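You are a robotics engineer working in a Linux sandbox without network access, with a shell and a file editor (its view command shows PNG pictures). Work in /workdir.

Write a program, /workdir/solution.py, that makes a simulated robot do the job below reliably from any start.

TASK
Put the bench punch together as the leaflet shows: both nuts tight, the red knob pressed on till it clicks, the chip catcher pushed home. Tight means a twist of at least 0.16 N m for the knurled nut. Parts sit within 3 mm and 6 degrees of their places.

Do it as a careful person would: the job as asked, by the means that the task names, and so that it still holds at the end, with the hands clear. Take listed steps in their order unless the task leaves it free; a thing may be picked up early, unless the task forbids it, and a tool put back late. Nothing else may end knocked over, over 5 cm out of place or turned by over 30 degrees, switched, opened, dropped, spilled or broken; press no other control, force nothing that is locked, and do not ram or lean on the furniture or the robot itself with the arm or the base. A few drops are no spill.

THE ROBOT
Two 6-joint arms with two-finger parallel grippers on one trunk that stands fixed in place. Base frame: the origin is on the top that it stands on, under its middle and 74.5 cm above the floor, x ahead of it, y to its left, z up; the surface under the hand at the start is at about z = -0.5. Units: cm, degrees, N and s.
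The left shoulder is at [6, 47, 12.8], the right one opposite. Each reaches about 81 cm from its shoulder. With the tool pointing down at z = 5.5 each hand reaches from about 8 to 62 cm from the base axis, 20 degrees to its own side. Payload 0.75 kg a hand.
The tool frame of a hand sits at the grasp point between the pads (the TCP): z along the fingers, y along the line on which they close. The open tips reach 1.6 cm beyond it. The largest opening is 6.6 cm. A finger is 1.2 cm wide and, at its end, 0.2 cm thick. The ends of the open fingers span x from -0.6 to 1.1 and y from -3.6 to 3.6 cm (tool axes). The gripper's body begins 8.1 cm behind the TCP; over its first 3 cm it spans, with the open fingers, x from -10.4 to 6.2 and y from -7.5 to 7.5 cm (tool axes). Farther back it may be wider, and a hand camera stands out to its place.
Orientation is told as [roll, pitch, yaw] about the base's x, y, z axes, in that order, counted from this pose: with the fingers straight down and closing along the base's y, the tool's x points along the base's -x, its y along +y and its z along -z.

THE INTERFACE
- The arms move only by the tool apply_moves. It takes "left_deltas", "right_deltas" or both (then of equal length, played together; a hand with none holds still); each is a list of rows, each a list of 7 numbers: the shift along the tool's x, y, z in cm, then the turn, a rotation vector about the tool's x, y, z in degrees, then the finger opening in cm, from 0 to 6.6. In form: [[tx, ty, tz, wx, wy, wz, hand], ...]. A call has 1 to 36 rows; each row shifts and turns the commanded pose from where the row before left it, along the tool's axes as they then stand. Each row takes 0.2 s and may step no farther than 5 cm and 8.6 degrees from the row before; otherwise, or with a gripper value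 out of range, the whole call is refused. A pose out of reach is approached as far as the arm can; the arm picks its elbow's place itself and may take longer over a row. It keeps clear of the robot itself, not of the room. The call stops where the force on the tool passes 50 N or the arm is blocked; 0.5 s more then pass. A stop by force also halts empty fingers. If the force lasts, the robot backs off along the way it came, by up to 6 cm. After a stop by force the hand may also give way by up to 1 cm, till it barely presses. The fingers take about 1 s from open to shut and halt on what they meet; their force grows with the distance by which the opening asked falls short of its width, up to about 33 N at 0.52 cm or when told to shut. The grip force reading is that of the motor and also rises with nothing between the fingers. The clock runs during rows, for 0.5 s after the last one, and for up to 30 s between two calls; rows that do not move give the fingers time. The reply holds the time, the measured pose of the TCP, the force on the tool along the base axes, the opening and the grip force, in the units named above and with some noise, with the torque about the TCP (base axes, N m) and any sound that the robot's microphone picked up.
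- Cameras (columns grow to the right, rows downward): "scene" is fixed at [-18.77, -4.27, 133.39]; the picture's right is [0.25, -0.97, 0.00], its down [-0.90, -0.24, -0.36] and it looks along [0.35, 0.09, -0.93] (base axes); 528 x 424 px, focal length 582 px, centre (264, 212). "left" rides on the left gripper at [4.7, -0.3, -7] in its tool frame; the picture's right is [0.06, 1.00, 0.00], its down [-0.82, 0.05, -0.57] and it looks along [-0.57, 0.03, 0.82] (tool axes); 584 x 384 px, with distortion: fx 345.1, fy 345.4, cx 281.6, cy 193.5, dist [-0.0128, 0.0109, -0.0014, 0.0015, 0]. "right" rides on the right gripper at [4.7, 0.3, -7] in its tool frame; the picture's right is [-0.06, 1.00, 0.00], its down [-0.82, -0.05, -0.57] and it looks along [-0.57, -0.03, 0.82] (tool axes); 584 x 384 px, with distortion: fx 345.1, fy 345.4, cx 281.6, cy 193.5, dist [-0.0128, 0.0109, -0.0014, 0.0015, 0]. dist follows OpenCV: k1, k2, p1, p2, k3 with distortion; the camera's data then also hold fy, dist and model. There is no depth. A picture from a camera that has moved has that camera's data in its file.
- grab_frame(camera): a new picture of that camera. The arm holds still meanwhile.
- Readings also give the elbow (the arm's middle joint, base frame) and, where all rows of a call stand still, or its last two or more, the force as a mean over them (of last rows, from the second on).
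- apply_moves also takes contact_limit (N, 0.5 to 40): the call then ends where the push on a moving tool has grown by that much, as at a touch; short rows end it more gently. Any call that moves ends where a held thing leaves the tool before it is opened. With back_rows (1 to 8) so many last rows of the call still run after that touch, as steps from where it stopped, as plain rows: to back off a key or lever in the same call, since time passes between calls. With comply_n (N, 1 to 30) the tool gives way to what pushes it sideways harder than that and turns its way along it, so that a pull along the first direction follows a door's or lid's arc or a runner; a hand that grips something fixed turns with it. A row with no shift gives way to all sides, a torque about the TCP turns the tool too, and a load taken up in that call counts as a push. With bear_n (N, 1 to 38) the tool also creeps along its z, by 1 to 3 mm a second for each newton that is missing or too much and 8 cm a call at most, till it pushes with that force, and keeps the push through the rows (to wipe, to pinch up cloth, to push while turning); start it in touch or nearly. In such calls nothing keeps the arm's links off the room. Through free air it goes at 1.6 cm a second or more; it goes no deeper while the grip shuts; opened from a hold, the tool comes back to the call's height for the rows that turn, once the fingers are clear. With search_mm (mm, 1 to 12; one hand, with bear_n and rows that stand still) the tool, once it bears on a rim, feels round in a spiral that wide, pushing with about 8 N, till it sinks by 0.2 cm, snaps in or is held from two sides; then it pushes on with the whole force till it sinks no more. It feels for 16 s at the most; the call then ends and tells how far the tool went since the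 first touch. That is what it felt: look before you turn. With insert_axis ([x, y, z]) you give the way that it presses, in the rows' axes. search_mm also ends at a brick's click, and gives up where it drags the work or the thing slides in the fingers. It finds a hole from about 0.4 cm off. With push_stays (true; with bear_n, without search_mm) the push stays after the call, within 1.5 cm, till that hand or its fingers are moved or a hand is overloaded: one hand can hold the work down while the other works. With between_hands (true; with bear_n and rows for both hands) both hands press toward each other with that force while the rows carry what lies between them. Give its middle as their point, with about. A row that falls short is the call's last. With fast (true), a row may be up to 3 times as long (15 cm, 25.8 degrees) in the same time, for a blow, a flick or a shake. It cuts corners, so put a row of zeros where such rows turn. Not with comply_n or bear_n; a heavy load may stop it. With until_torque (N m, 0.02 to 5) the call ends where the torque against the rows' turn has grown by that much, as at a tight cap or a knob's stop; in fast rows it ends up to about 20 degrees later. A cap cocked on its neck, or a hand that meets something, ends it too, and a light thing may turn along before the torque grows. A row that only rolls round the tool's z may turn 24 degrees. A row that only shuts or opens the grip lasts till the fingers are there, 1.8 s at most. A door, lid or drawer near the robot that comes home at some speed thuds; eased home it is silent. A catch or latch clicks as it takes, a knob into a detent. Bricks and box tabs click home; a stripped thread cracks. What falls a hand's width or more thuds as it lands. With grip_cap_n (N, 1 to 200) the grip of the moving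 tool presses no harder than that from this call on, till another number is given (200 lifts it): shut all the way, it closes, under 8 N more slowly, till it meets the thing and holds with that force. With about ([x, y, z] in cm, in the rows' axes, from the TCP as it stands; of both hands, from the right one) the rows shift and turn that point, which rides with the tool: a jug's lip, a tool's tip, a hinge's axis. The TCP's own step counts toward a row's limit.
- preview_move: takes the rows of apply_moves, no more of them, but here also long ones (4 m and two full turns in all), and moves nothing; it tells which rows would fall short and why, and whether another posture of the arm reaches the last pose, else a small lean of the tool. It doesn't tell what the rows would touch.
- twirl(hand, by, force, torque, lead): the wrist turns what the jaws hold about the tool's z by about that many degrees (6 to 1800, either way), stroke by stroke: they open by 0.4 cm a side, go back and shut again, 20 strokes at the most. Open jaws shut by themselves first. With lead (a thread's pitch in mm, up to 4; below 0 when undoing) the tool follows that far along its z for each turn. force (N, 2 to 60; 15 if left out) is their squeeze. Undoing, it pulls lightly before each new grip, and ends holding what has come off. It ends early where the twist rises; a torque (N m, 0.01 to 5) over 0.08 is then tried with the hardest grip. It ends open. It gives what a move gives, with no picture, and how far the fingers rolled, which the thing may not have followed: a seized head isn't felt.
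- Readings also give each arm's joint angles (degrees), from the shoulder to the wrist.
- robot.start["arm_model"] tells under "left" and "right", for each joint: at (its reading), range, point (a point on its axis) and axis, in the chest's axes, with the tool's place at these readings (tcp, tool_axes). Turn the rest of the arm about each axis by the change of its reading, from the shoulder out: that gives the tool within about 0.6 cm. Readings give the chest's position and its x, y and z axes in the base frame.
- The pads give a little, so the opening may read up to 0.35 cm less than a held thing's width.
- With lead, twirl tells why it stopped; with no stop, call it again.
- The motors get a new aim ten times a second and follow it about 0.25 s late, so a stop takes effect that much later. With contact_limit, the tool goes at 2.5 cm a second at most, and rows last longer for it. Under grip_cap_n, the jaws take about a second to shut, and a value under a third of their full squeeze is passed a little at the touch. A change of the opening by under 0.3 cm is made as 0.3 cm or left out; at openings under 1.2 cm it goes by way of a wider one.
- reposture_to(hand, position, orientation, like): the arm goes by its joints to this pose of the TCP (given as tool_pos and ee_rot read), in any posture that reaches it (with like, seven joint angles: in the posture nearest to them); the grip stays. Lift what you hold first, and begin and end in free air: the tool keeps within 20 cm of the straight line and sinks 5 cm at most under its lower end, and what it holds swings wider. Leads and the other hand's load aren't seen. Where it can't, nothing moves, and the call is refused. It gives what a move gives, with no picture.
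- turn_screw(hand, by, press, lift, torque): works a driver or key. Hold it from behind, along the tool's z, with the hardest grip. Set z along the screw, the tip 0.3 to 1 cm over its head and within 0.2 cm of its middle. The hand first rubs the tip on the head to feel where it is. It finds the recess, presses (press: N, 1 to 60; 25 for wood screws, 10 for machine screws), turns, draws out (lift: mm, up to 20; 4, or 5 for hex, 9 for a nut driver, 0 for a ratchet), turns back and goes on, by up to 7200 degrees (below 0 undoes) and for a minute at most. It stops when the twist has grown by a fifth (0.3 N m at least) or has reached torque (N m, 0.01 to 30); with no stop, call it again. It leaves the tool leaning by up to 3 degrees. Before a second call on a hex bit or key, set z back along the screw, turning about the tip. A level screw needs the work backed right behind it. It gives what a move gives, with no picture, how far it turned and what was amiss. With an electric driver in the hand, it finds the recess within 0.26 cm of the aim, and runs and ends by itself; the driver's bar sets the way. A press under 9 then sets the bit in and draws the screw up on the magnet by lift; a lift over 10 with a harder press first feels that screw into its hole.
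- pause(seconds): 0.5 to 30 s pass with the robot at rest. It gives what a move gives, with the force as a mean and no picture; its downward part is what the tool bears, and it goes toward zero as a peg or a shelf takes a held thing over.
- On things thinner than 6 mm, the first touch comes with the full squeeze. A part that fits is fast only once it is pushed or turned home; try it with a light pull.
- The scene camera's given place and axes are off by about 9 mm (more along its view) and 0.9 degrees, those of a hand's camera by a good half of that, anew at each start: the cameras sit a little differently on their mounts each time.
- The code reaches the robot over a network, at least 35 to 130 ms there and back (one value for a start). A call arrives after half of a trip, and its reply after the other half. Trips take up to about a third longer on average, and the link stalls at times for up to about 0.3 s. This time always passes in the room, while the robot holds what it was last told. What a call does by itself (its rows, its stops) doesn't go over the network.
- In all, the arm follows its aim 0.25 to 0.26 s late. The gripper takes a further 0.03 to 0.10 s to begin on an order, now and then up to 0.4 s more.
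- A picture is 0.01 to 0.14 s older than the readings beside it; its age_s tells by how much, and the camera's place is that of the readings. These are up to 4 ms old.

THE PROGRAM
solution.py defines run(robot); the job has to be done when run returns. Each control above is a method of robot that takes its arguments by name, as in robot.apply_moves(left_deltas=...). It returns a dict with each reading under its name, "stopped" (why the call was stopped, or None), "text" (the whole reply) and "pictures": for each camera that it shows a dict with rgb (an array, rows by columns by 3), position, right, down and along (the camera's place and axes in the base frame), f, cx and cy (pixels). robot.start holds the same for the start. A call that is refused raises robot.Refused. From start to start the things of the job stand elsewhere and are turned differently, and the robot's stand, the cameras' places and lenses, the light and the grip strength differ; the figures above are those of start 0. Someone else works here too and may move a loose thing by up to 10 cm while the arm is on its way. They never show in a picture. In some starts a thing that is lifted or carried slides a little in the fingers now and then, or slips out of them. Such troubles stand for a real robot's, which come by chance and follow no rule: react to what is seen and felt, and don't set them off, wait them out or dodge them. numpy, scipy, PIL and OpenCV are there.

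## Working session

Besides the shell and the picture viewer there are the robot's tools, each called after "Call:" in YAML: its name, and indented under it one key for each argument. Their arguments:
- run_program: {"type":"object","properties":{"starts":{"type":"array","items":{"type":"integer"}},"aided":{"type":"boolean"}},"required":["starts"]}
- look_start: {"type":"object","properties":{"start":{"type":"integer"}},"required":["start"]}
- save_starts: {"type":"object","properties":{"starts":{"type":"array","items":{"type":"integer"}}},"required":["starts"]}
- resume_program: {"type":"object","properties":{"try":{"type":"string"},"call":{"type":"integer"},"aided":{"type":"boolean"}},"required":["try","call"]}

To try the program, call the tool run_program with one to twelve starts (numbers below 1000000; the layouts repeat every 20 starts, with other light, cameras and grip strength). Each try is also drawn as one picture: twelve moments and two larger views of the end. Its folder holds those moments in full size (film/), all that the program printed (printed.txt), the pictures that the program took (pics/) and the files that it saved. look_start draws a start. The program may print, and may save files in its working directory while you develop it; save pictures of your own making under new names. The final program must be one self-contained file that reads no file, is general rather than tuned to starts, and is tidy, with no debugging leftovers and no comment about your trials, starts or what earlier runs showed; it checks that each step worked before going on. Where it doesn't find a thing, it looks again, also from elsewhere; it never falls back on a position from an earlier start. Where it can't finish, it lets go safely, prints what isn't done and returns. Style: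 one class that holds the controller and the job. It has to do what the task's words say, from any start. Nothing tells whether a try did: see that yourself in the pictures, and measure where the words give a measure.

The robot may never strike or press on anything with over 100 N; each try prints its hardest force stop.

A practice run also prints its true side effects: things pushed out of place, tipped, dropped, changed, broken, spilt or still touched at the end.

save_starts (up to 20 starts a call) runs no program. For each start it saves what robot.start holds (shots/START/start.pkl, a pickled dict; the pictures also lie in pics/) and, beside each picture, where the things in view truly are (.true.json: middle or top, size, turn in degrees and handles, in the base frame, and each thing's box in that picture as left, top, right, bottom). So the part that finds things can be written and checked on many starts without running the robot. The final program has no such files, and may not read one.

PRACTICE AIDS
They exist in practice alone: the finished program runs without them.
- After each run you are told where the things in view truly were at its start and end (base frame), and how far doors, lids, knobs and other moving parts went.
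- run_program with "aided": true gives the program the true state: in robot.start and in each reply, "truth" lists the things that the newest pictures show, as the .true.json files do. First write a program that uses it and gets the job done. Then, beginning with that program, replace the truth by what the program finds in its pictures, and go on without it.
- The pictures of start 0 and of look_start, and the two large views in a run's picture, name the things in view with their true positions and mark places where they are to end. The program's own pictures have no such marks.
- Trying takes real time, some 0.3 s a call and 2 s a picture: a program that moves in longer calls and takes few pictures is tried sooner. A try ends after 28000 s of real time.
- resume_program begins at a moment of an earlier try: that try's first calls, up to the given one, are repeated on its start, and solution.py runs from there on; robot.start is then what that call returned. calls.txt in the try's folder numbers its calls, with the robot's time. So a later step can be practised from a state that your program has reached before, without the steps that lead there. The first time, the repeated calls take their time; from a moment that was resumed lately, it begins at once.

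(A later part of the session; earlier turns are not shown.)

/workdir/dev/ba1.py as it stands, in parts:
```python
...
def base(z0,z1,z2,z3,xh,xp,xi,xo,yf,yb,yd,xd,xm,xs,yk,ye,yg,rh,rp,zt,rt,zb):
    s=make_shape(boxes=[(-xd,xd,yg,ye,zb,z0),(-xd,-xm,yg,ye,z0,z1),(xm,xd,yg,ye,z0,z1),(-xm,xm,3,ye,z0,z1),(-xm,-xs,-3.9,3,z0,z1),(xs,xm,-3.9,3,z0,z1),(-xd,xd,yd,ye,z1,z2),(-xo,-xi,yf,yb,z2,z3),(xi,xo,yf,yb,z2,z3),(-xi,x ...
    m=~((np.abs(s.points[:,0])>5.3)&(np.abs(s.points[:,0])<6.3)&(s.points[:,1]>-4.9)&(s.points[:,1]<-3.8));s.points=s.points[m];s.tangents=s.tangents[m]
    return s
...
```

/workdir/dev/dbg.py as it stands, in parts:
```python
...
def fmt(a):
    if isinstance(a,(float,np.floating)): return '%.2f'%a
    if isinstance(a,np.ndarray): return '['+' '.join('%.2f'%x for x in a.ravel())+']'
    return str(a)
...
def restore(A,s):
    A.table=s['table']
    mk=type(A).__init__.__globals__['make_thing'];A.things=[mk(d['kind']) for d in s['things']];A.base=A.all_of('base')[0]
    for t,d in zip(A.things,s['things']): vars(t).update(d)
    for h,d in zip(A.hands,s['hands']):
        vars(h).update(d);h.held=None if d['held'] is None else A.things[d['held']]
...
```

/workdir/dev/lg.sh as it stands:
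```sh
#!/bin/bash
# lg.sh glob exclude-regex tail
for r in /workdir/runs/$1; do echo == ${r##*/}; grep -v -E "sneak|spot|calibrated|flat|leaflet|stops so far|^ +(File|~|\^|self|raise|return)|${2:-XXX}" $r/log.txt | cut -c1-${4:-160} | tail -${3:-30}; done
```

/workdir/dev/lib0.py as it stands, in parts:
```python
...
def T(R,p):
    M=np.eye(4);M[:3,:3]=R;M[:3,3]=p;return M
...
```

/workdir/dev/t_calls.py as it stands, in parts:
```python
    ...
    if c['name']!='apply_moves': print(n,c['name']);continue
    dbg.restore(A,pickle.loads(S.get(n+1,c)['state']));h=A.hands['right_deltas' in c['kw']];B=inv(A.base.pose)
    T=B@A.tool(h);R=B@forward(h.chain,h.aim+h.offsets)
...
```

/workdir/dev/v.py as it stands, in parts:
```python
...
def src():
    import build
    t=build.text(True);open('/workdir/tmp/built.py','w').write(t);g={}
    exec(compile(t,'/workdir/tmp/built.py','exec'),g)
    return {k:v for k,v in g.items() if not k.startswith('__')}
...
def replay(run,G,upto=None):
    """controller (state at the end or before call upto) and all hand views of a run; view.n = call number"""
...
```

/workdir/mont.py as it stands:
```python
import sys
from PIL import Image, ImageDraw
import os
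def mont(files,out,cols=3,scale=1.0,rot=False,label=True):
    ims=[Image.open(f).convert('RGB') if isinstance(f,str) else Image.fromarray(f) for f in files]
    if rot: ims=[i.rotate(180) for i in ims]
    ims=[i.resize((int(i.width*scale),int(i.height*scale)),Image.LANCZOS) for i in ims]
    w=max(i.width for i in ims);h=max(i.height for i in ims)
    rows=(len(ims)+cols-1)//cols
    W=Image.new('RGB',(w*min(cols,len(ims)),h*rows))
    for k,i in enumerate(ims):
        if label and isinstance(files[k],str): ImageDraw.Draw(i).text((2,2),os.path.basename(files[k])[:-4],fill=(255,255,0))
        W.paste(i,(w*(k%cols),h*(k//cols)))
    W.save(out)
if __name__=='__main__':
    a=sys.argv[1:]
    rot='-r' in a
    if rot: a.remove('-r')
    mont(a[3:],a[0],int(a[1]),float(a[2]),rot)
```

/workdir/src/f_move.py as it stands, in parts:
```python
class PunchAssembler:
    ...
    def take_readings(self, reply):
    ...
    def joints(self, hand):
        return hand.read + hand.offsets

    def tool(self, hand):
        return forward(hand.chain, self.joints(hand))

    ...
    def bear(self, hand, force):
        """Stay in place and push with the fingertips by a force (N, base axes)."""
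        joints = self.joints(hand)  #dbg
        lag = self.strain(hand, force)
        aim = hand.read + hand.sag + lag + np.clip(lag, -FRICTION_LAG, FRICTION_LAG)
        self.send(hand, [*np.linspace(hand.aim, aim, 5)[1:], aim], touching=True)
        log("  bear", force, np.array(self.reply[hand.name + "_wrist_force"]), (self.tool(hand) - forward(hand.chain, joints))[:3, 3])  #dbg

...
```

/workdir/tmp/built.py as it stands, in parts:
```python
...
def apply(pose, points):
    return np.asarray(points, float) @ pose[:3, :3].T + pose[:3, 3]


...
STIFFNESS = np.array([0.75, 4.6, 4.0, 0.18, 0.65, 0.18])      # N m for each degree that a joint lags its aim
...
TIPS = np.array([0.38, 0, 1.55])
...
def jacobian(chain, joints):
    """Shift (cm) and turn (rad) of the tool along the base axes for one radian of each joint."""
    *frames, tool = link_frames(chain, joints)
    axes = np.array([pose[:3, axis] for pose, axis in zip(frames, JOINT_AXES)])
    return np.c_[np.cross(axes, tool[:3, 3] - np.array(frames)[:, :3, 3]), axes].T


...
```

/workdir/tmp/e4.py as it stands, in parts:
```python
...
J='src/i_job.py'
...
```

```bash
cd /workdir && X='preview|bench|in hand|trace|before|gripped|base 0|inspect'; dev/lg.sh '028_start2' "$X" 45 140; dev/lg.sh '028_start19' "$X" 70 140;  dev/lg.sh '028_start23' "$X" 70 140 | head -24
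```

```text
== 028_start2
  68   152   63 plan catcher 1.82 l18:1.9 l19:1.1 [19.88 0.45]
  88   204   67   helper 0 [3.38 4.03 3.71]
  89   206   67   bear [-0.00 -0.00 -21.00] [-5.40 5.40 29.20] [-0.13 0.11 0.02]
  97   220   67   drive 0 1.26 [0.03 -0.11 0.43] [-2.50 -8.30 0.70] -0.64 [12.90 -8.10 22.30]
  99   224   67   drive 0 1.21 [0.02 -0.09 0.41] [-1.60 5.60 2.60] -0.22 [-0.20 -3.20 -0.70]
 101   227   67   drive 3 0.37 [0.02 -0.09 0.42] [-7.00 3.20 2.30] -0.48 [1.60 2.00 9.70]
 103   229   67   drive 3 0.36 [0.03 -0.11 0.43] [-7.10 -5.80 0.50] -0.48 [3.10 7.10 27.70]
 104   231   67   bear [0.00 0.00 0.00] [0.70 6.20 -1.30] [-0.37 -0.02 0.10]
 106   234   67   drive 0 5.65 [0.02 -0.08 -0.12] [0.50 -0.50 2.00] 0.04 [9.00 -7.60 30.60]
 108   237   67   drive 3 5.54 [0.03 -0.12 -0.01] [-8.40 -10.90 -3.00] 0.00 [-4.90 3.60 27.20]
 110   240   67   drive 6 5.56 [0.03 -0.13 0.10] [-8.50 -5.00 -0.90] 0.02 [5.00 8.30 2.70]
 112   242   67   drive 9 5.68 [0.03 -0.13 0.05] [-0.40 -3.00 0.10] -0.03 [5.70 9.10 2.10]
 114   246   67   drive 12 4.64 [0.05 -0.21 0.72] [-0.40 -0.60 -0.60] 0.87 [3.80 2.90 2.20]
 115   247   67   bear [0.00 0.00 0.00] [0.40 1.00 -3.20] [-0.23 0.07 0.08]
 116   247   67   slid [0.24 -3.91 1.26 6.70 0.72 -2.48] TRUE [-0.14 -7.79 2.30]t2 y-77 base [1.03 -0.06 -0.04]
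 117   249   67   bear [0.00 0.00 0.00] [-2.20 -1.60 -3.80] [0.28 0.05 -0.02]
 126   267   68 confirm catcher 0.71 77.89 5.63 [-0.01 -5.52 -0.39 5.67 -0.14 0.27] TRUE [0.01 -7.91 1.20]t6 y-77 base [-0.02 -0.13 -0.04]
 128   270   69 confirm catcher 0.67 100.04 5.64 [0.03 -5.52 -0.26 7.43 -0.20 0.33] TRUE [0.01 -7.91 1.20]t6 y-77 base [-0.05 -0.14 -0.04]
 128   270   69 TROUBLE 11 the catcher does not sit right
 146   302   72   helper 0 [3.48 4.26 3.72]
 147   303   72   bear [-0.00 -0.00 -21.00] [-5.60 1.70 30.20] [-0.16 0.03 -0.00]
 149   307   72   drive 0 5.64 [-0.00 0.01 0.23] [-0.60 -6.10 -1.30] -0.37 [7.10 -10.70 22.00]
 151   310   72   drive 0 5.63 [-0.00 0.02 0.19] [-3.30 -2.80 1.70] -0.55 [-11.00 19.60 38.70]
 153   314   72   drive 3 5.62 [-0.02 0.08 0.13] [-8.50 5.80 -0.30] -0.57 [6.30 8.10 3.30]
 155   317   72   drive 6 5.44 [-0.03 0.10 0.27] [-14.80 7.80 -1.50] 0.10 [-2.70 0.30 14.20]
 157   320   72   drive 9 3.73 [-0.02 0.08 0.35] [-15.60 -1.30 -6.60] -0.55 [14.50 0.50 21.20]
 159   323   72   drive 9 1.81 [-0.02 0.07 0.74] [-15.20 -6.20 -3.10] -0.54 [-5.10 10.30 37.30]
 161   326   72   drive 9 1.31 [-0.03 0.10 0.83] [-17.80 -6.00 -8.90] -0.52 [8.20 -9.40 22.40]
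 163   328   72   drive 9 0.37 [0.00 -0.04 1.23] [1.20 -2.20 -3.50] -0.34 [2.40 2.80 1.10]
 165   330   72   drive 9 0.53 [-0.02 0.06 0.89] [-7.70 -12.40 -3.60] -0.70 [2.30 -11.20 7.60]
 167   333   72   drive 12 0.34 [-0.03 0.12 0.86] [0.50 -3.10 -2.50] -0.65 [1.50 0.70 1.10]
 168   334   72   bear [0.00 0.00 0.00] [-0.70 -1.30 -5.20] [0.00 0.01 -0.01]
 169   334   72   slid [0.24 0.67 1.58 10.65 1.76 -6.30] TRUE [0.03 -2.47 2.00]t5 y-79 base [0.21 -0.13 -0.04]
 170   336   72   bear [0.00 0.00 0.00] [19.40 9.30 -19.00] [-2.70 5.27 3.24]
 178   353   73 confirm catcher 0.74 38.36 0.14 [0.08 0.11 0.05 1.63 1.18 0.12] TRUE [0.05 -2.35 1.60]t1 y-80 base [-0.03 -0.23 -0.04]
 178   353   73 DONE 11 catcher
== 028_start19
  72   159   67 draw 2.54 [0.50 2.00 0.00 0.00 0.00 -12.00] left
  75   168   67   bear [0.00 0.00 0.00] [-1.80 6.20 -6.20] [0.02 0.10 0.03]
  79   173   68 drawn 2.13 [0.38 1.57 0.00 0.00 0.00 -12.02]
  83   181   70 plan catcher 1.78 l18:2.0 l19:1.1 [36.46 9.16]
 103   236   72   helper 0 [-0.10 3.83 3.82]
 104   238   72   bear [-0.00 -0.00 -21.00] [6.80 3.80 29.30] [-0.04 -0.15 0.02]
 112   252   73   drive 0 1.52 [0.12 -0.09 0.29] [-2.50 4.50 2.40] -0.42 [-7.90 -1.00 25.70]
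 114   255   73   drive 0 1.04 [0.08 -0.06 0.11] [3.30 1.00 4.90] -0.39 [9.90 -2.10 33.40]
 116   258   73   drive 0 1.08 [0.17 -0.13 0.11] [-3.30 7.00 1.10] -0.50 [-7.80 6.80 21.50]
 118   261   73   drive 3 1.08 [0.14 -0.11 -0.04] [8.50 8.20 4.30] -0.48 [5.50 -8.30 39.70]
 119   262   73   bear [-0.00 -0.00 -0.00] [-3.40 1.10 -1.60] [-0.03 -0.00 -0.00]
 121   266   73   drive 0 6.76 [0.34 -0.27 -0.11] [5.50 -0.60 1.70] -0.52 [-7.80 2.50 18.80]
 123   269   73   drive 3 6.52 [0.13 -0.11 -0.09] [14.80 1.50 -5.10] -0.16 [7.90 -1.00 37.70]
 125   272   73   drive 6 6.23 [0.16 -0.13 0.16] [10.70 11.10 -3.90] -0.67 [-13.10 -3.70 21.50]
 127   274   73   drive 9 3.76 [0.11 -0.09 0.56] [7.50 14.70 -4.80] -0.14 [4.50 -13.40 41.80]
 129   278   73   drive 9 3.44 [0.57 -0.45 0.69] [-0.20 -1.80 -1.50] -0.70 [-1.20 -1.00 0.80]
 131   281   73   drive 9 2.49 [0.58 -0.46 0.69] [1.40 -2.20 -1.00] 0.03 [-0.60 0.20 1.10]
 133   284   73   drive 9 2.65 [0.72 -0.57 0.64] [-1.00 -1.50 -2.10] -0.43 [-0.10 0.40 -0.10]
 135   287   73   drive 12 2.31 [0.65 -0.52 0.86] [-0.90 -0.70 -2.50] -0.45 [-0.20 1.10 0.80]
 137   289   73   drive 12 2.16 [0.64 -0.51 0.72] [0.00 -0.70 -3.10] -0.55 [0.20 0.30 -0.30]
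 139   292   73   drive 15 1.58 [0.76 -0.60 1.04] [1.80 -3.30 -3.80] -0.51 [0.70 0.60 1.20]
 141   294   73   drive 15 1.21 [0.71 -0.57 1.30] [1.30 -2.10 -2.70] -0.59 [0.70 1.60 0.40]
 143   297   73   drive 15 -7.96 [-1.26 0.99 3.46] [1.80 -3.60 0.60] -1.03 [0.50 0.50 0.00]
 144   299   73   bear [-0.00 -0.00 -0.00] [2.70 -3.50 1.30] [0.17 0.05 0.00]
 145   299   73   slid [0.85 9.08 5.46 28.48 -7.47 11.29] TRUE [1.24 -2.85 1.70]t2 y163 base [1.45 -1.27 0.06]
 146   300   73   bear [0.00 0.00 0.00] [0.70 0.70 -3.20] [-3.57 1.32 9.22]
 155   323   74 TROUBLE 11 the base is not where it was
 189   385   90 plan catcher 1.72 l20:1.9 l19:1.0 [35.15 9.35]
 208   432   93   helper 0 [0.26 4.19 3.18]
 209   434   93   bear [-0.00 -0.00 -21.00] [1.00 2.70 5.20] [-1.74 -2.27 -2.95]
 218   450   93   drive 0 1.93 [0.81 -0.24 0.49] [-4.70 7.60 5.90] 0.01 [0.40 -7.10 19.10]
 220   454   93   drive 0 1.79 [0.86 -0.25 0.38] [2.50 4.10 4.80] 0.00 [2.40 8.60 23.20]
 222   457   93   drive 3 0.50 [0.42 -0.12 0.47] [-2.30 7.10 2.30] 0.02 [-7.40 -15.10 40.70]
 224   460   93   drive 3 -0.59 [0.35 -0.10 0.56] [-3.80 7.40 -0.60] 0.03 [-2.70 -10.00 21.60]
 225   462   93   bear [-0.00 -0.00 -0.00] [1.50 -1.50 -5.00] [0.01 -0.02 0.00]
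 227   465   93   drive 0 4.34 [0.68 -0.20 0.51] [-0.30 3.70 6.20] -0.01 [0.70 8.80 21.90]
 229   468   93   drive 3 3.12 [0.33 -0.10 0.55] [-1.70 6.00 2.70] 0.00 [-3.20 -12.80 36.00]
 231   472   93   drive 3 1.73 [0.45 -0.13 0.65] [-3.80 8.10 1.30] -0.01 [-1.50 -4.30 32.70]
 233   475   93   drive 3 0.44 [0.44 -0.13 0.69] [-3.10 7.80 2.20] -0.01 [-2.70 -9.10 32.90]
 235   478   93   drive 3 0.27 [0.67 -0.20 0.70] [-5.50 15.30 4.10] -0.00 [-3.00 -5.70 25.20]
 236   479   93   bear [-0.00 -0.00 -0.00] [-3.50 1.50 -5.90] [-0.00 -0.01 0.00]
 237   479   93   slid [-0.85 0.47 0.76 0.75 -0.51 2.04] TRUE [0.08 -3.10 1.60]t1 y165 base [0.34 -0.98 0.06]
 238   481   93   bear [0.00 0.00 0.00] [0.70 1.50 -1.80] [-0.12 -0.10 0.02]
 247   500   94 confirm catcher 0.71 45.99 0.66 [-0.04 -0.62 0.13 1.48 0.27 -0.03] TRUE [-0.01 -3.10 1.60]t1 y165 base [-0.32 -0.03 0.06]
 249   505   95 confirm catcher 0.72 60.29 0.64 [-0.03 -0.56 0.17 3.35 0.14 -0.17] TRUE [-0.01 -3.10 1.60]t1 y165 base [-0.29 0.00 0.06]
 249   505   95 TROUBLE 11 the catcher does not sit right
 266   539   97   helper 0 [0.13 3.50 4.35]
 267   541   97   bear [-0.00 -0.00 -21.00] [4.70 8.80 19.30] [-0.30 -0.58 -0.59]
 269   544   97   drive 0 1.27 [0.11 -0.03 -0.07] [-0.60 10.20 10.40] -0.03 [-1.40 -8.30 35.10]
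 271   547   97   drive 3 1.19 [0.08 -0.02 -0.07] [-0.80 15.50 6.50] -0.04 [-6.70 -9.20 27.50]
 273   550   97   drive 6 0.68 [-0.02 0.01 -0.10] [0.10 18.60 4.10] -0.01 [1.50 -12.00 28.40]
 275   552   97   drive 6 0.44 [0.04 -0.01 -0.05] [-3.30 20.80 2.40] 0.14 [-1.70 1.60 31.70]
 276   554   97   bear [-0.00 -0.00 0.00] [1.80 -2.60 -0.40] [0.00 -0.02 0.00]
 277   554   97   slid [-0.14 0.32 0.02 1.12 -1.80 2.35] TRUE [-0.00 -2.38 1.60]t1 y167 base [-0.27 -0.08 0.06]
 278   556   97   bear [0.00 0.00 0.00] [-0.80 -1.80 -2.30] [-0.14 -0.13 0.02]
 287   576   98 confirm catcher 0.79 51.15 0.07 [-0.04 -0.01 -0.04 -0.37 -0.80 0.86] TRUE [-0.01 -2.38 1.60]t1 y167 base [-0.28 0.07 0.06]
 287   576   98 DONE 11 catcher
== 028_start23
  70   157   66 draw 3.00 [-0.50 -1.00 0.00 0.00 0.00 -6.00] left
  73   163   66   bear [0.00 0.00 0.00] [-1.50 2.60 -3.50] [0.01 -0.01 0.00]
  77   170   67 drawn 3.02 [-0.79 -1.02 0.00 0.00 0.00 -5.32]
  87   178   69 plan catcher 5.95 l0:2.1 l0:2.1 r19:2.0 r19:1.0 [13.36 17.08]
 119   218   72 plan catcher 5.76 l9:1.8 l9:2.3 r19:1.9 r19:1.0 [11.14 -13.21]
 140   275   77 plan catcher 1.57 r20:1.8 r19:1.0 [26.39 -10.06]
 158   315   79   helper 0 [0.08 3.93 3.79]
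 159   317   79   bear [-0.00 -0.00 -21.00] [-1.70 -9.90 24.90] [-0.15 0.04 0.03]
 167   332   80   drive 0 0.77 [0.05 -0.02 0.11] [-7.10 -14.10 7.70] -0.76 [5.60 12.30 25.40]
 169   335   80   drive 0 0.18 [0.09 -0.03 0.09] [-6.20 -10.80 3.80] -0.22 [-9.70 -9.30 39.90]
 171   339   80   drive 0 5.26 [0.05 -0.02 -0.24] [0.30 -3.10 -0.20] -1.27 [10.20 19.10 19.50]
 173   342   80   drive 3 4.44 [0.17 -0.06 -0.19] [-4.70 -12.30 -0.70] -0.50 [-11.80 -6.90 40.30]
 175   345   80   drive 3 3.97 [0.06 -0.02 -0.19] [-7.30 -17.30 2.80] -0.72 [14.70 10.10 22.00]
 177   348   80   drive 3 3.02 [0.33 -0.12 -0.06] [-3.30 -9.30 -2.80] 0.21 [-14.80 -5.50 41.40]
 179   352   80   drive 3 2.41 [0.15 -0.05 -0.09] [-6.60 -18.30 4.20] -1.10 [11.70 13.60 16.20]
 181   354   80   drive 3 1.30 [0.33 -0.12 0.00] [-2.10 -7.20 -0.20] -0.02 [-15.60 -6.20 40.60]
 183   358   80   drive 3 1.37 [0.36 -0.13 -0.02] [-5.00 -14.50 2.90] -1.09 [11.00 17.90 20.70]
 185   361   80   drive 6 0.47 [0.51 -0.18 0.02] [0.00 -7.10 -6.10] -0.19 [-13.10 -7.70 36.70]
 186   361   80   >> apply_moves None left hand out of reach, approached as far as the arm can: row 4 (row 4: the arm would meet the other a
 187   364   80   drive 6 0.76 [0.51 -0.18 -0.07] [-3.50 -14.50 5.50] -0.62 [8.50 24.00 24.40]
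 189   368   80   drive 9 0.29 [0.38 -0.14 -0.04] [-4.50 -13.80 -3.80] -0.17 [-7.30 -5.60 38.70]
 190   369   80   bear [0.00 0.00 -0.00] [7.20 17.30 -8.70] [-0.02 -0.03 -0.08]
 191   369   80   slid [0.50 0.48 0.06 2.85 0.39 -1.81] TRUE [-0.04 -2.25 1.60]t1 y-22 base [1.17 0.06 0.09]
```

```bash
cd /workdir/dev && cat > t_lag.py <<'E'
"""t_lag.py run a b : lag of joints, force reading and the force that the lag implies"""
from v import *
import dbg
G=src();globals().update(G)
run=sys.argv[1];A,V,C=replay(run,G);S={c['n']:c for c in C}
for n in range(int(sys.argv[2]),int(sys.argv[3])+1):
    c=S[n]
    if c['name']!='apply_moves': continue
    dbg.restore(A,pickle.loads(c['state']));A.take_readings(c['reply']);h=A.hands['right_deltas' in c['kw']];B=inv(A.base.pose)
    if len(sys.argv)>4 and h.name[0]!=sys.argv[4]: continue
    lag=h.aim-h.read-h.sag;J=jacobian(h.chain,A.joints(h));J[:3]/=100
    W=np.r_[c['reply'][h.name+'_wrist_force'],c['reply'][h.name+'_moment']]
    b=[t for t in c['reply'].get('truth') or [] if 'base' in t['name']]
    f=lambda a:'['+' '.join('%.1f'%x for x in a)+']'
    print(n,h.name[0],'tip',dbg.fmt(apply(B@A.tool(h),TIPS)),'K*lag',f(lag*STIFFNESS),'-JtW',f(-J.T@W),'F',f(B[:3,:3]@W[:3]),b and (b[0]['centre'],b[0]['tilt']))
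E
python3 t_lag.py 028_start19 103 146
```

```text
103 r tip [-0.10 3.83 3.82] K*lag [0.2 6.6 2.4 0.1 -0.3 0.1] -JtW [-0.4 6.6 3.9 1.0 -0.0 0.1] F [0.7 0.9 13.8] ([30.7, 2.3, 5.3], 0)
104 r tip [-0.12 4.04 3.77] K*lag [1.1 16.8 9.6 0.7 0.8 -0.0] -JtW [2.1 15.4 11.3 3.3 1.5 0.2] F [-3.0 -7.2 29.3] ([30.6, 2.2, 5.3], 0)
105 l tip [0.14 -13.44 3.66] K*lag [-0.4 -3.7 2.8 -0.0 -0.5 -0.0] -JtW [-0.0 -0.2 2.4 0.2 1.9 0.0] F [-9.7 1.3 -1.9] ([30.6, 2.2, 5.3], 0)
106 l tip [0.04 -13.30 3.11] K*lag [-0.1 3.3 1.3 -0.0 0.0 0.0] -JtW [-0.1 0.7 0.2 -0.0 -0.2 0.1] F [0.8 -0.2 1.8] ([30.6, 2.2, 5.3], 0)
107 l tip [-0.00 -13.27 2.96] K*lag [0.2 4.4 0.9 0.0 0.1 0.1] -JtW [0.5 1.0 1.1 0.3 0.3 0.0] F [-1.9 1.3 2.0] ([30.6, 2.2, 5.3], 0)
108 l tip [0.03 -13.42 2.71] K*lag [0.2 3.6 1.9 -0.0 -0.1 0.1] -JtW [0.2 0.8 0.5 0.3 -0.0 0.1] F [-0.4 0.7 1.9] ([30.6, 2.2, 5.3], 0)
109 l tip [0.11 -12.60 2.37] K*lag [-0.4 2.8 -0.4 -0.0 -0.1 -0.2] -JtW [-0.0 0.3 -1.0 -0.3 -0.9 -0.1] F [4.3 -0.9 1.5] ([30.6, 2.2, 5.3], 0)
110 l tip [0.03 -12.43 1.74] K*lag [-0.5 4.9 0.8 -0.0 -0.1 -0.1] -JtW [-0.7 1.7 0.6 -0.0 -0.3 -0.1] F [1.2 -1.8 3.9] ([30.6, 2.2, 5.3], 0)
111 r tip [-0.44 3.58 3.80] K*lag [-2.0 14.2 6.8 0.1 -0.1 0.0] -JtW [-3.5 11.8 5.8 0.6 0.1 -0.0] F [5.2 8.2 24.6] ([31.0, 2.4, 5.3], 0)
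112 l tip [-0.13 -12.02 1.65] K*lag [-0.7 4.4 -0.6 -0.0 -0.3 -0.2] -JtW [-0.5 0.6 -1.0 -0.2 -1.1 -0.1] F [4.8 -2.0 2.4] ([31.0, 2.4, 5.3], 0)
113 r tip [-0.49 3.65 3.79] K*lag [2.1 18.2 10.1 0.8 0.3 0.0] -JtW [4.6 17.1 11.2 4.0 0.4 0.3] F [-8.6 -4.8 33.6] ([31.0, 2.4, 5.3], 0)
114 l tip [-0.09 -11.55 1.47] K*lag [-0.6 4.5 0.8 -0.0 0.1 -0.1] -JtW [-1.4 2.5 1.8 -0.1 0.3 -0.1] F [-2.0 -2.8 4.9] ([31.0, 2.4, 5.3], 0)
115 r tip [-0.86 3.49 3.83] K*lag [-3.4 15.1 6.8 0.0 0.6 0.0] -JtW [-5.5 11.3 8.3 0.6 2.3 0.0] F [10.7 0.0 21.4] ([31.1, 2.4, 5.3], 0)
116 l tip [-0.19 -11.59 1.47] K*lag [-1.0 3.6 -0.8 -0.1 -0.0 -0.1] -JtW [-1.1 -0.1 -2.0 -0.5 -1.3 -0.0] F [6.9 -3.4 1.1] ([31.1, 2.4, 5.3], 0)
117 r tip [-0.99 3.56 3.76] K*lag [2.8 21.2 8.5 0.8 -0.2 0.1] -JtW [5.0 19.6 10.6 3.8 -0.9 0.2] F [-10.5 3.0 40.4] ([31.1, 2.4, 5.3], 0)
118 l tip [-0.15 -11.57 1.33] K*lag [-2.7 3.2 1.1 -0.4 0.0 -0.1] -JtW [-5.5 2.1 1.3 -2.0 0.3 -0.2] F [-1.6 -11.7 4.3] ([31.1, 2.4, 5.3], 0)
119 l tip [-0.13 -11.55 1.32] K*lag [0.0 -0.2 0.2 -0.0 -0.1 -0.0] -JtW [0.7 -1.0 -1.4 0.1 -0.5 0.2] F [3.3 1.3 -1.6] ([31.1, 2.4, 5.3], 0)
120 r tip [-1.91 3.02 3.81] K*lag [-3.0 12.8 4.8 0.0 0.6 0.0] -JtW [-5.1 10.1 6.3 0.3 1.5 -0.0] F [9.2 4.0 19.7] ([31.9, 2.3, 5.3], 0)
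121 l tip [-0.42 -11.97 1.16] K*lag [-0.8 2.8 2.5 -0.2 0.2 0.1] -JtW [-2.1 1.3 1.9 -0.4 1.1 0.3] F [-4.7 -2.9 1.7] ([31.9, 2.2, 5.3], 0)
122 r tip [-1.90 3.24 3.79] K*lag [2.2 20.8 10.7 0.8 0.2 0.0] -JtW [4.5 18.8 13.1 4.1 1.0 0.2] F [-7.6 -7.3 36.5] ([31.7, 2.2, 5.3], 0)
123 l tip [-0.15 -11.69 1.18] K*lag [-2.4 -3.8 0.8 -0.4 0.4 0.0] -JtW [-5.9 -1.3 2.1 -2.0 2.6 0.2] F [-10.7 -10.4 -5.1] ([31.5, 2.2, 5.3], 0)
124 r tip [-2.05 2.80 3.84] K*lag [-2.8 14.9 0.2 -0.1 -0.1 -0.1] -JtW [-4.7 9.9 4.0 -0.1 -0.1 -0.1] F [7.5 11.6 21.2] ([31.6, 2.2, 5.3], 0)
125 l tip [-0.19 -11.36 1.44] K*lag [-4.3 -3.4 -2.8 -0.5 0.3 -0.1] -JtW [-7.3 -1.8 -0.7 -3.2 0.8 -0.1] F [-1.5 -15.3 -3.9] ([31.6, 2.2, 5.3], 0)
126 r tip [-1.66 3.39 3.76] K*lag [2.5 22.7 6.1 0.8 -0.3 -0.0] -JtW [5.2 19.6 9.5 3.8 -1.4 0.3] F [-12.2 7.0 40.8] ([31.1, 2.0, 5.3], 0)
127 l tip [-0.11 -8.80 1.84] K*lag [-4.6 -1.8 -3.2 -0.4 0.3 -0.2] -JtW [-7.5 -2.5 -2.4 -3.1 0.1 0.0] F [3.3 -16.2 -4.8] ([31.0, 2.0, 5.3], 0)
128 r tip [-2.73 2.92 3.83] K*lag [-4.1 13.1 1.5 -0.2 -0.0 -0.0] -JtW [-7.7 12.6 4.6 -0.5 -0.1 -0.1] F [12.3 17.5 27.1] ([31.8, 1.8, 5.3], 0)
129 l tip [-0.72 -8.43 1.99] K*lag [-7.1 3.5 -4.1 -0.0 0.3 -0.3] -JtW [0.5 -0.8 -0.2 0.1 0.1 0.1] F [-1.0 1.5 -1.5] ([32.6, 1.1, 5.3], 0)
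130 r tip [-4.23 2.94 3.81] K*lag [-2.3 21.2 4.8 0.3 0.1 -0.1] -JtW [1.8 6.7 5.0 1.7 0.4 0.1] F [-3.3 -3.5 12.7] ([32.6, 1.1, 5.3], 0)
131 l tip [-0.73 -7.48 1.98] K*lag [-6.5 3.0 -3.0 -0.0 0.6 -0.1] -JtW [0.1 -0.4 0.4 0.0 0.4 0.1] F [-2.5 0.9 -1.0] ([32.1, 0.5, 5.3], 0)
132 r tip [-4.03 3.03 3.80] K*lag [-3.0 27.1 3.3 0.0 -1.4 -0.1] -JtW [-0.5 2.8 -1.4 -0.3 -1.8 -0.1] F [-0.4 11.7 7.9] ([32.4, 0.9, 5.3], 0)
133 l tip [-0.89 -7.58 1.94] K*lag [-8.2 1.4 -5.1 0.5 0.4 -0.3] -JtW [0.8 -0.9 -0.4 0.0 0.1 -0.0] F [-0.1 1.8 -2.1] ([32.4, 0.8, 5.3], 0)
134 r tip [-4.05 2.86 3.78] K*lag [-3.2 32.5 3.9 0.0 -2.1 -0.2] -JtW [0.2 4.4 0.6 0.3 -1.2 -0.0] F [-1.2 7.8 10.4] ([32.6, 1.1, 5.3], 0)
135 l tip [-0.80 -7.14 2.19] K*lag [-10.1 -5.2 -7.7 0.7 0.2 -0.3] -JtW [0.5 -1.1 -0.6 0.0 0.1 -0.0] F [0.3 1.1 -2.5] ([32.4, 0.8, 5.4], 1)
136 r tip [-4.02 2.73 3.79] K*lag [-3.1 38.6 4.0 -0.0 -2.8 -0.2] -JtW [-0.2 3.7 0.9 0.2 -0.7 -0.0] F [-0.2 5.4 8.4] ([32.6, 1.2, 5.3], 0)
137 l tip [-0.78 -6.93 2.07] K*lag [-10.8 -6.5 -10.4 1.3 0.3 -0.5] -JtW [0.2 -1.4 -0.6 -0.1 0.2 -0.0] F [-0.4 0.5 -3.1] ([32.5, 0.9, 5.3], 0)
138 r tip [-4.18 2.65 3.78] K*lag [-3.6 44.3 3.2 -0.1 -3.6 -0.2] -JtW [-1.3 4.8 1.5 0.0 -0.5 -0.1] F [2.0 6.5 10.8] ([32.7, 1.1, 5.3], 0)
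139 l tip [-0.94 -6.25 2.44] K*lag [-12.9 -6.5 -14.2 1.7 0.7 -0.6] -JtW [0.1 -1.3 0.3 0.2 0.9 -0.0] F [-3.5 1.5 -3.8] ([32.5, 0.7, 5.5], 2)
140 r tip [-4.42 2.50 3.80] K*lag [-4.0 50.5 1.5 -0.3 -4.2 -0.2] -JtW [-1.3 2.2 0.6 -0.1 -0.2 -0.0] F [2.2 3.3 5.0] ([32.8, 1.1, 5.4], 1)
141 l tip [-0.88 -5.80 2.73] K*lag [-13.8 -5.5 -19.7 2.6 0.7 -0.8] -JtW [-0.2 -0.8 0.3 0.2 0.8 0.1] F [-2.3 0.8 -2.7] ([32.5, 0.5, 5.5], 3)
142 r tip [-4.59 2.46 3.80] K*lag [-4.2 56.6 -0.3 -0.3 -5.1 -0.2] -JtW [-0.5 3.2 0.2 -0.0 -0.8 -0.0] F [0.3 6.9 7.7] ([32.8, 1.0, 5.4], 2)
143 l tip [1.72 3.53 4.98] K*lag [-7.3 -0.4 -23.1 4.1 0.1 -1.0] -JtW [-0.0 0.4 1.2 0.5 0.5 0.1] F [-3.6 1.7 0.6] ([32.4, 1.0, 5.3], 0)
144 l tip [1.62 3.38 4.97] K*lag [-0.1 -0.0 0.2 -0.0 0.0 -0.0] -JtW [-0.6 0.9 1.6 0.6 0.8 0.1] F [-4.3 1.1 1.3] ([32.4, 1.0, 5.3], 0)
146 r tip [-1.02 3.59 13.11] K*lag [-4.3 42.2 13.3 -0.1 -6.5 -0.2] -JtW [0.1 -1.6 -0.9 -0.1 -0.0 0.1] F [-0.1 -1.0 -3.2] ([32.4, 1.0, 5.3], 0)
```

```bash
cd /workdir && wc -l src/*.py && ls dev runs | head -150
```

```text
    83 src/a_math.py
   245 src/b_edges.py
   102 src/c_arm.py
   124 src/d_parts.py
   256 src/f_move.py
   449 src/g_see.py
   210 src/h_hand.py
   382 src/i_job.py
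  1851 total
dev:
__pycache__
ba.py
ba0.py
ba1.py
ba2.py
body.py
cal0.py
dbg.py
err.py
err2.py
fake.py
fing.py
fr.py
fr2.py
fr3.py
lg.sh
lib0.py
log.txt
mask.py
meas.py
meas2.py
moved.py
ov.py
path.py
pics.py
prev.py
sub.py
t.py
t_base.py
t_cal.py
t_cal2.py
t_calls.py
t_cat.py
t_fake.py
t_gat.py
t_grip.py
t_help.py
t_id.py
t_insp.py
t_lag.py
t_mouth.py
t_plan.py
t_reach.py
t_route.py
t_sag.py
t_spr.py
t_stand.py
t_sur.py
v.py
x_aid.py
x_cat.py
x_data.py
x_full.py
x_nut.py
x_prev.py
x_res.py

runs:
002_start0
003_start0
004_start0
005_start0
005_start2
006_start0
007_start1
008_start1
009_start0
009_start13
009_start15
009_start19
009_start27
009_start7
010_start27
011_start20
011_start21
011_start22
011_start23
011_start24
011_start25
011_start28
011_start29
011_start30
011_start31
012_start0
013_start20
013_start21
013_start27
013_start29
013_start33
013_start35
014_start35
015_start35
016_start35
017_start35
018_start35
019_start35
020_start35
021_start35
022_start35
023_start35
024_start35
025_start0
025_start13
025_start19
025_start2
025_start27
025_start29
026_start0
026_start13
026_start27
026_start29
027_start0
027_start13
027_start19
027_start2
027_start23
027_start27
027_start29
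027_start31
028_start0
028_start13
028_start19
028_start2
028_start23
028_start29
```

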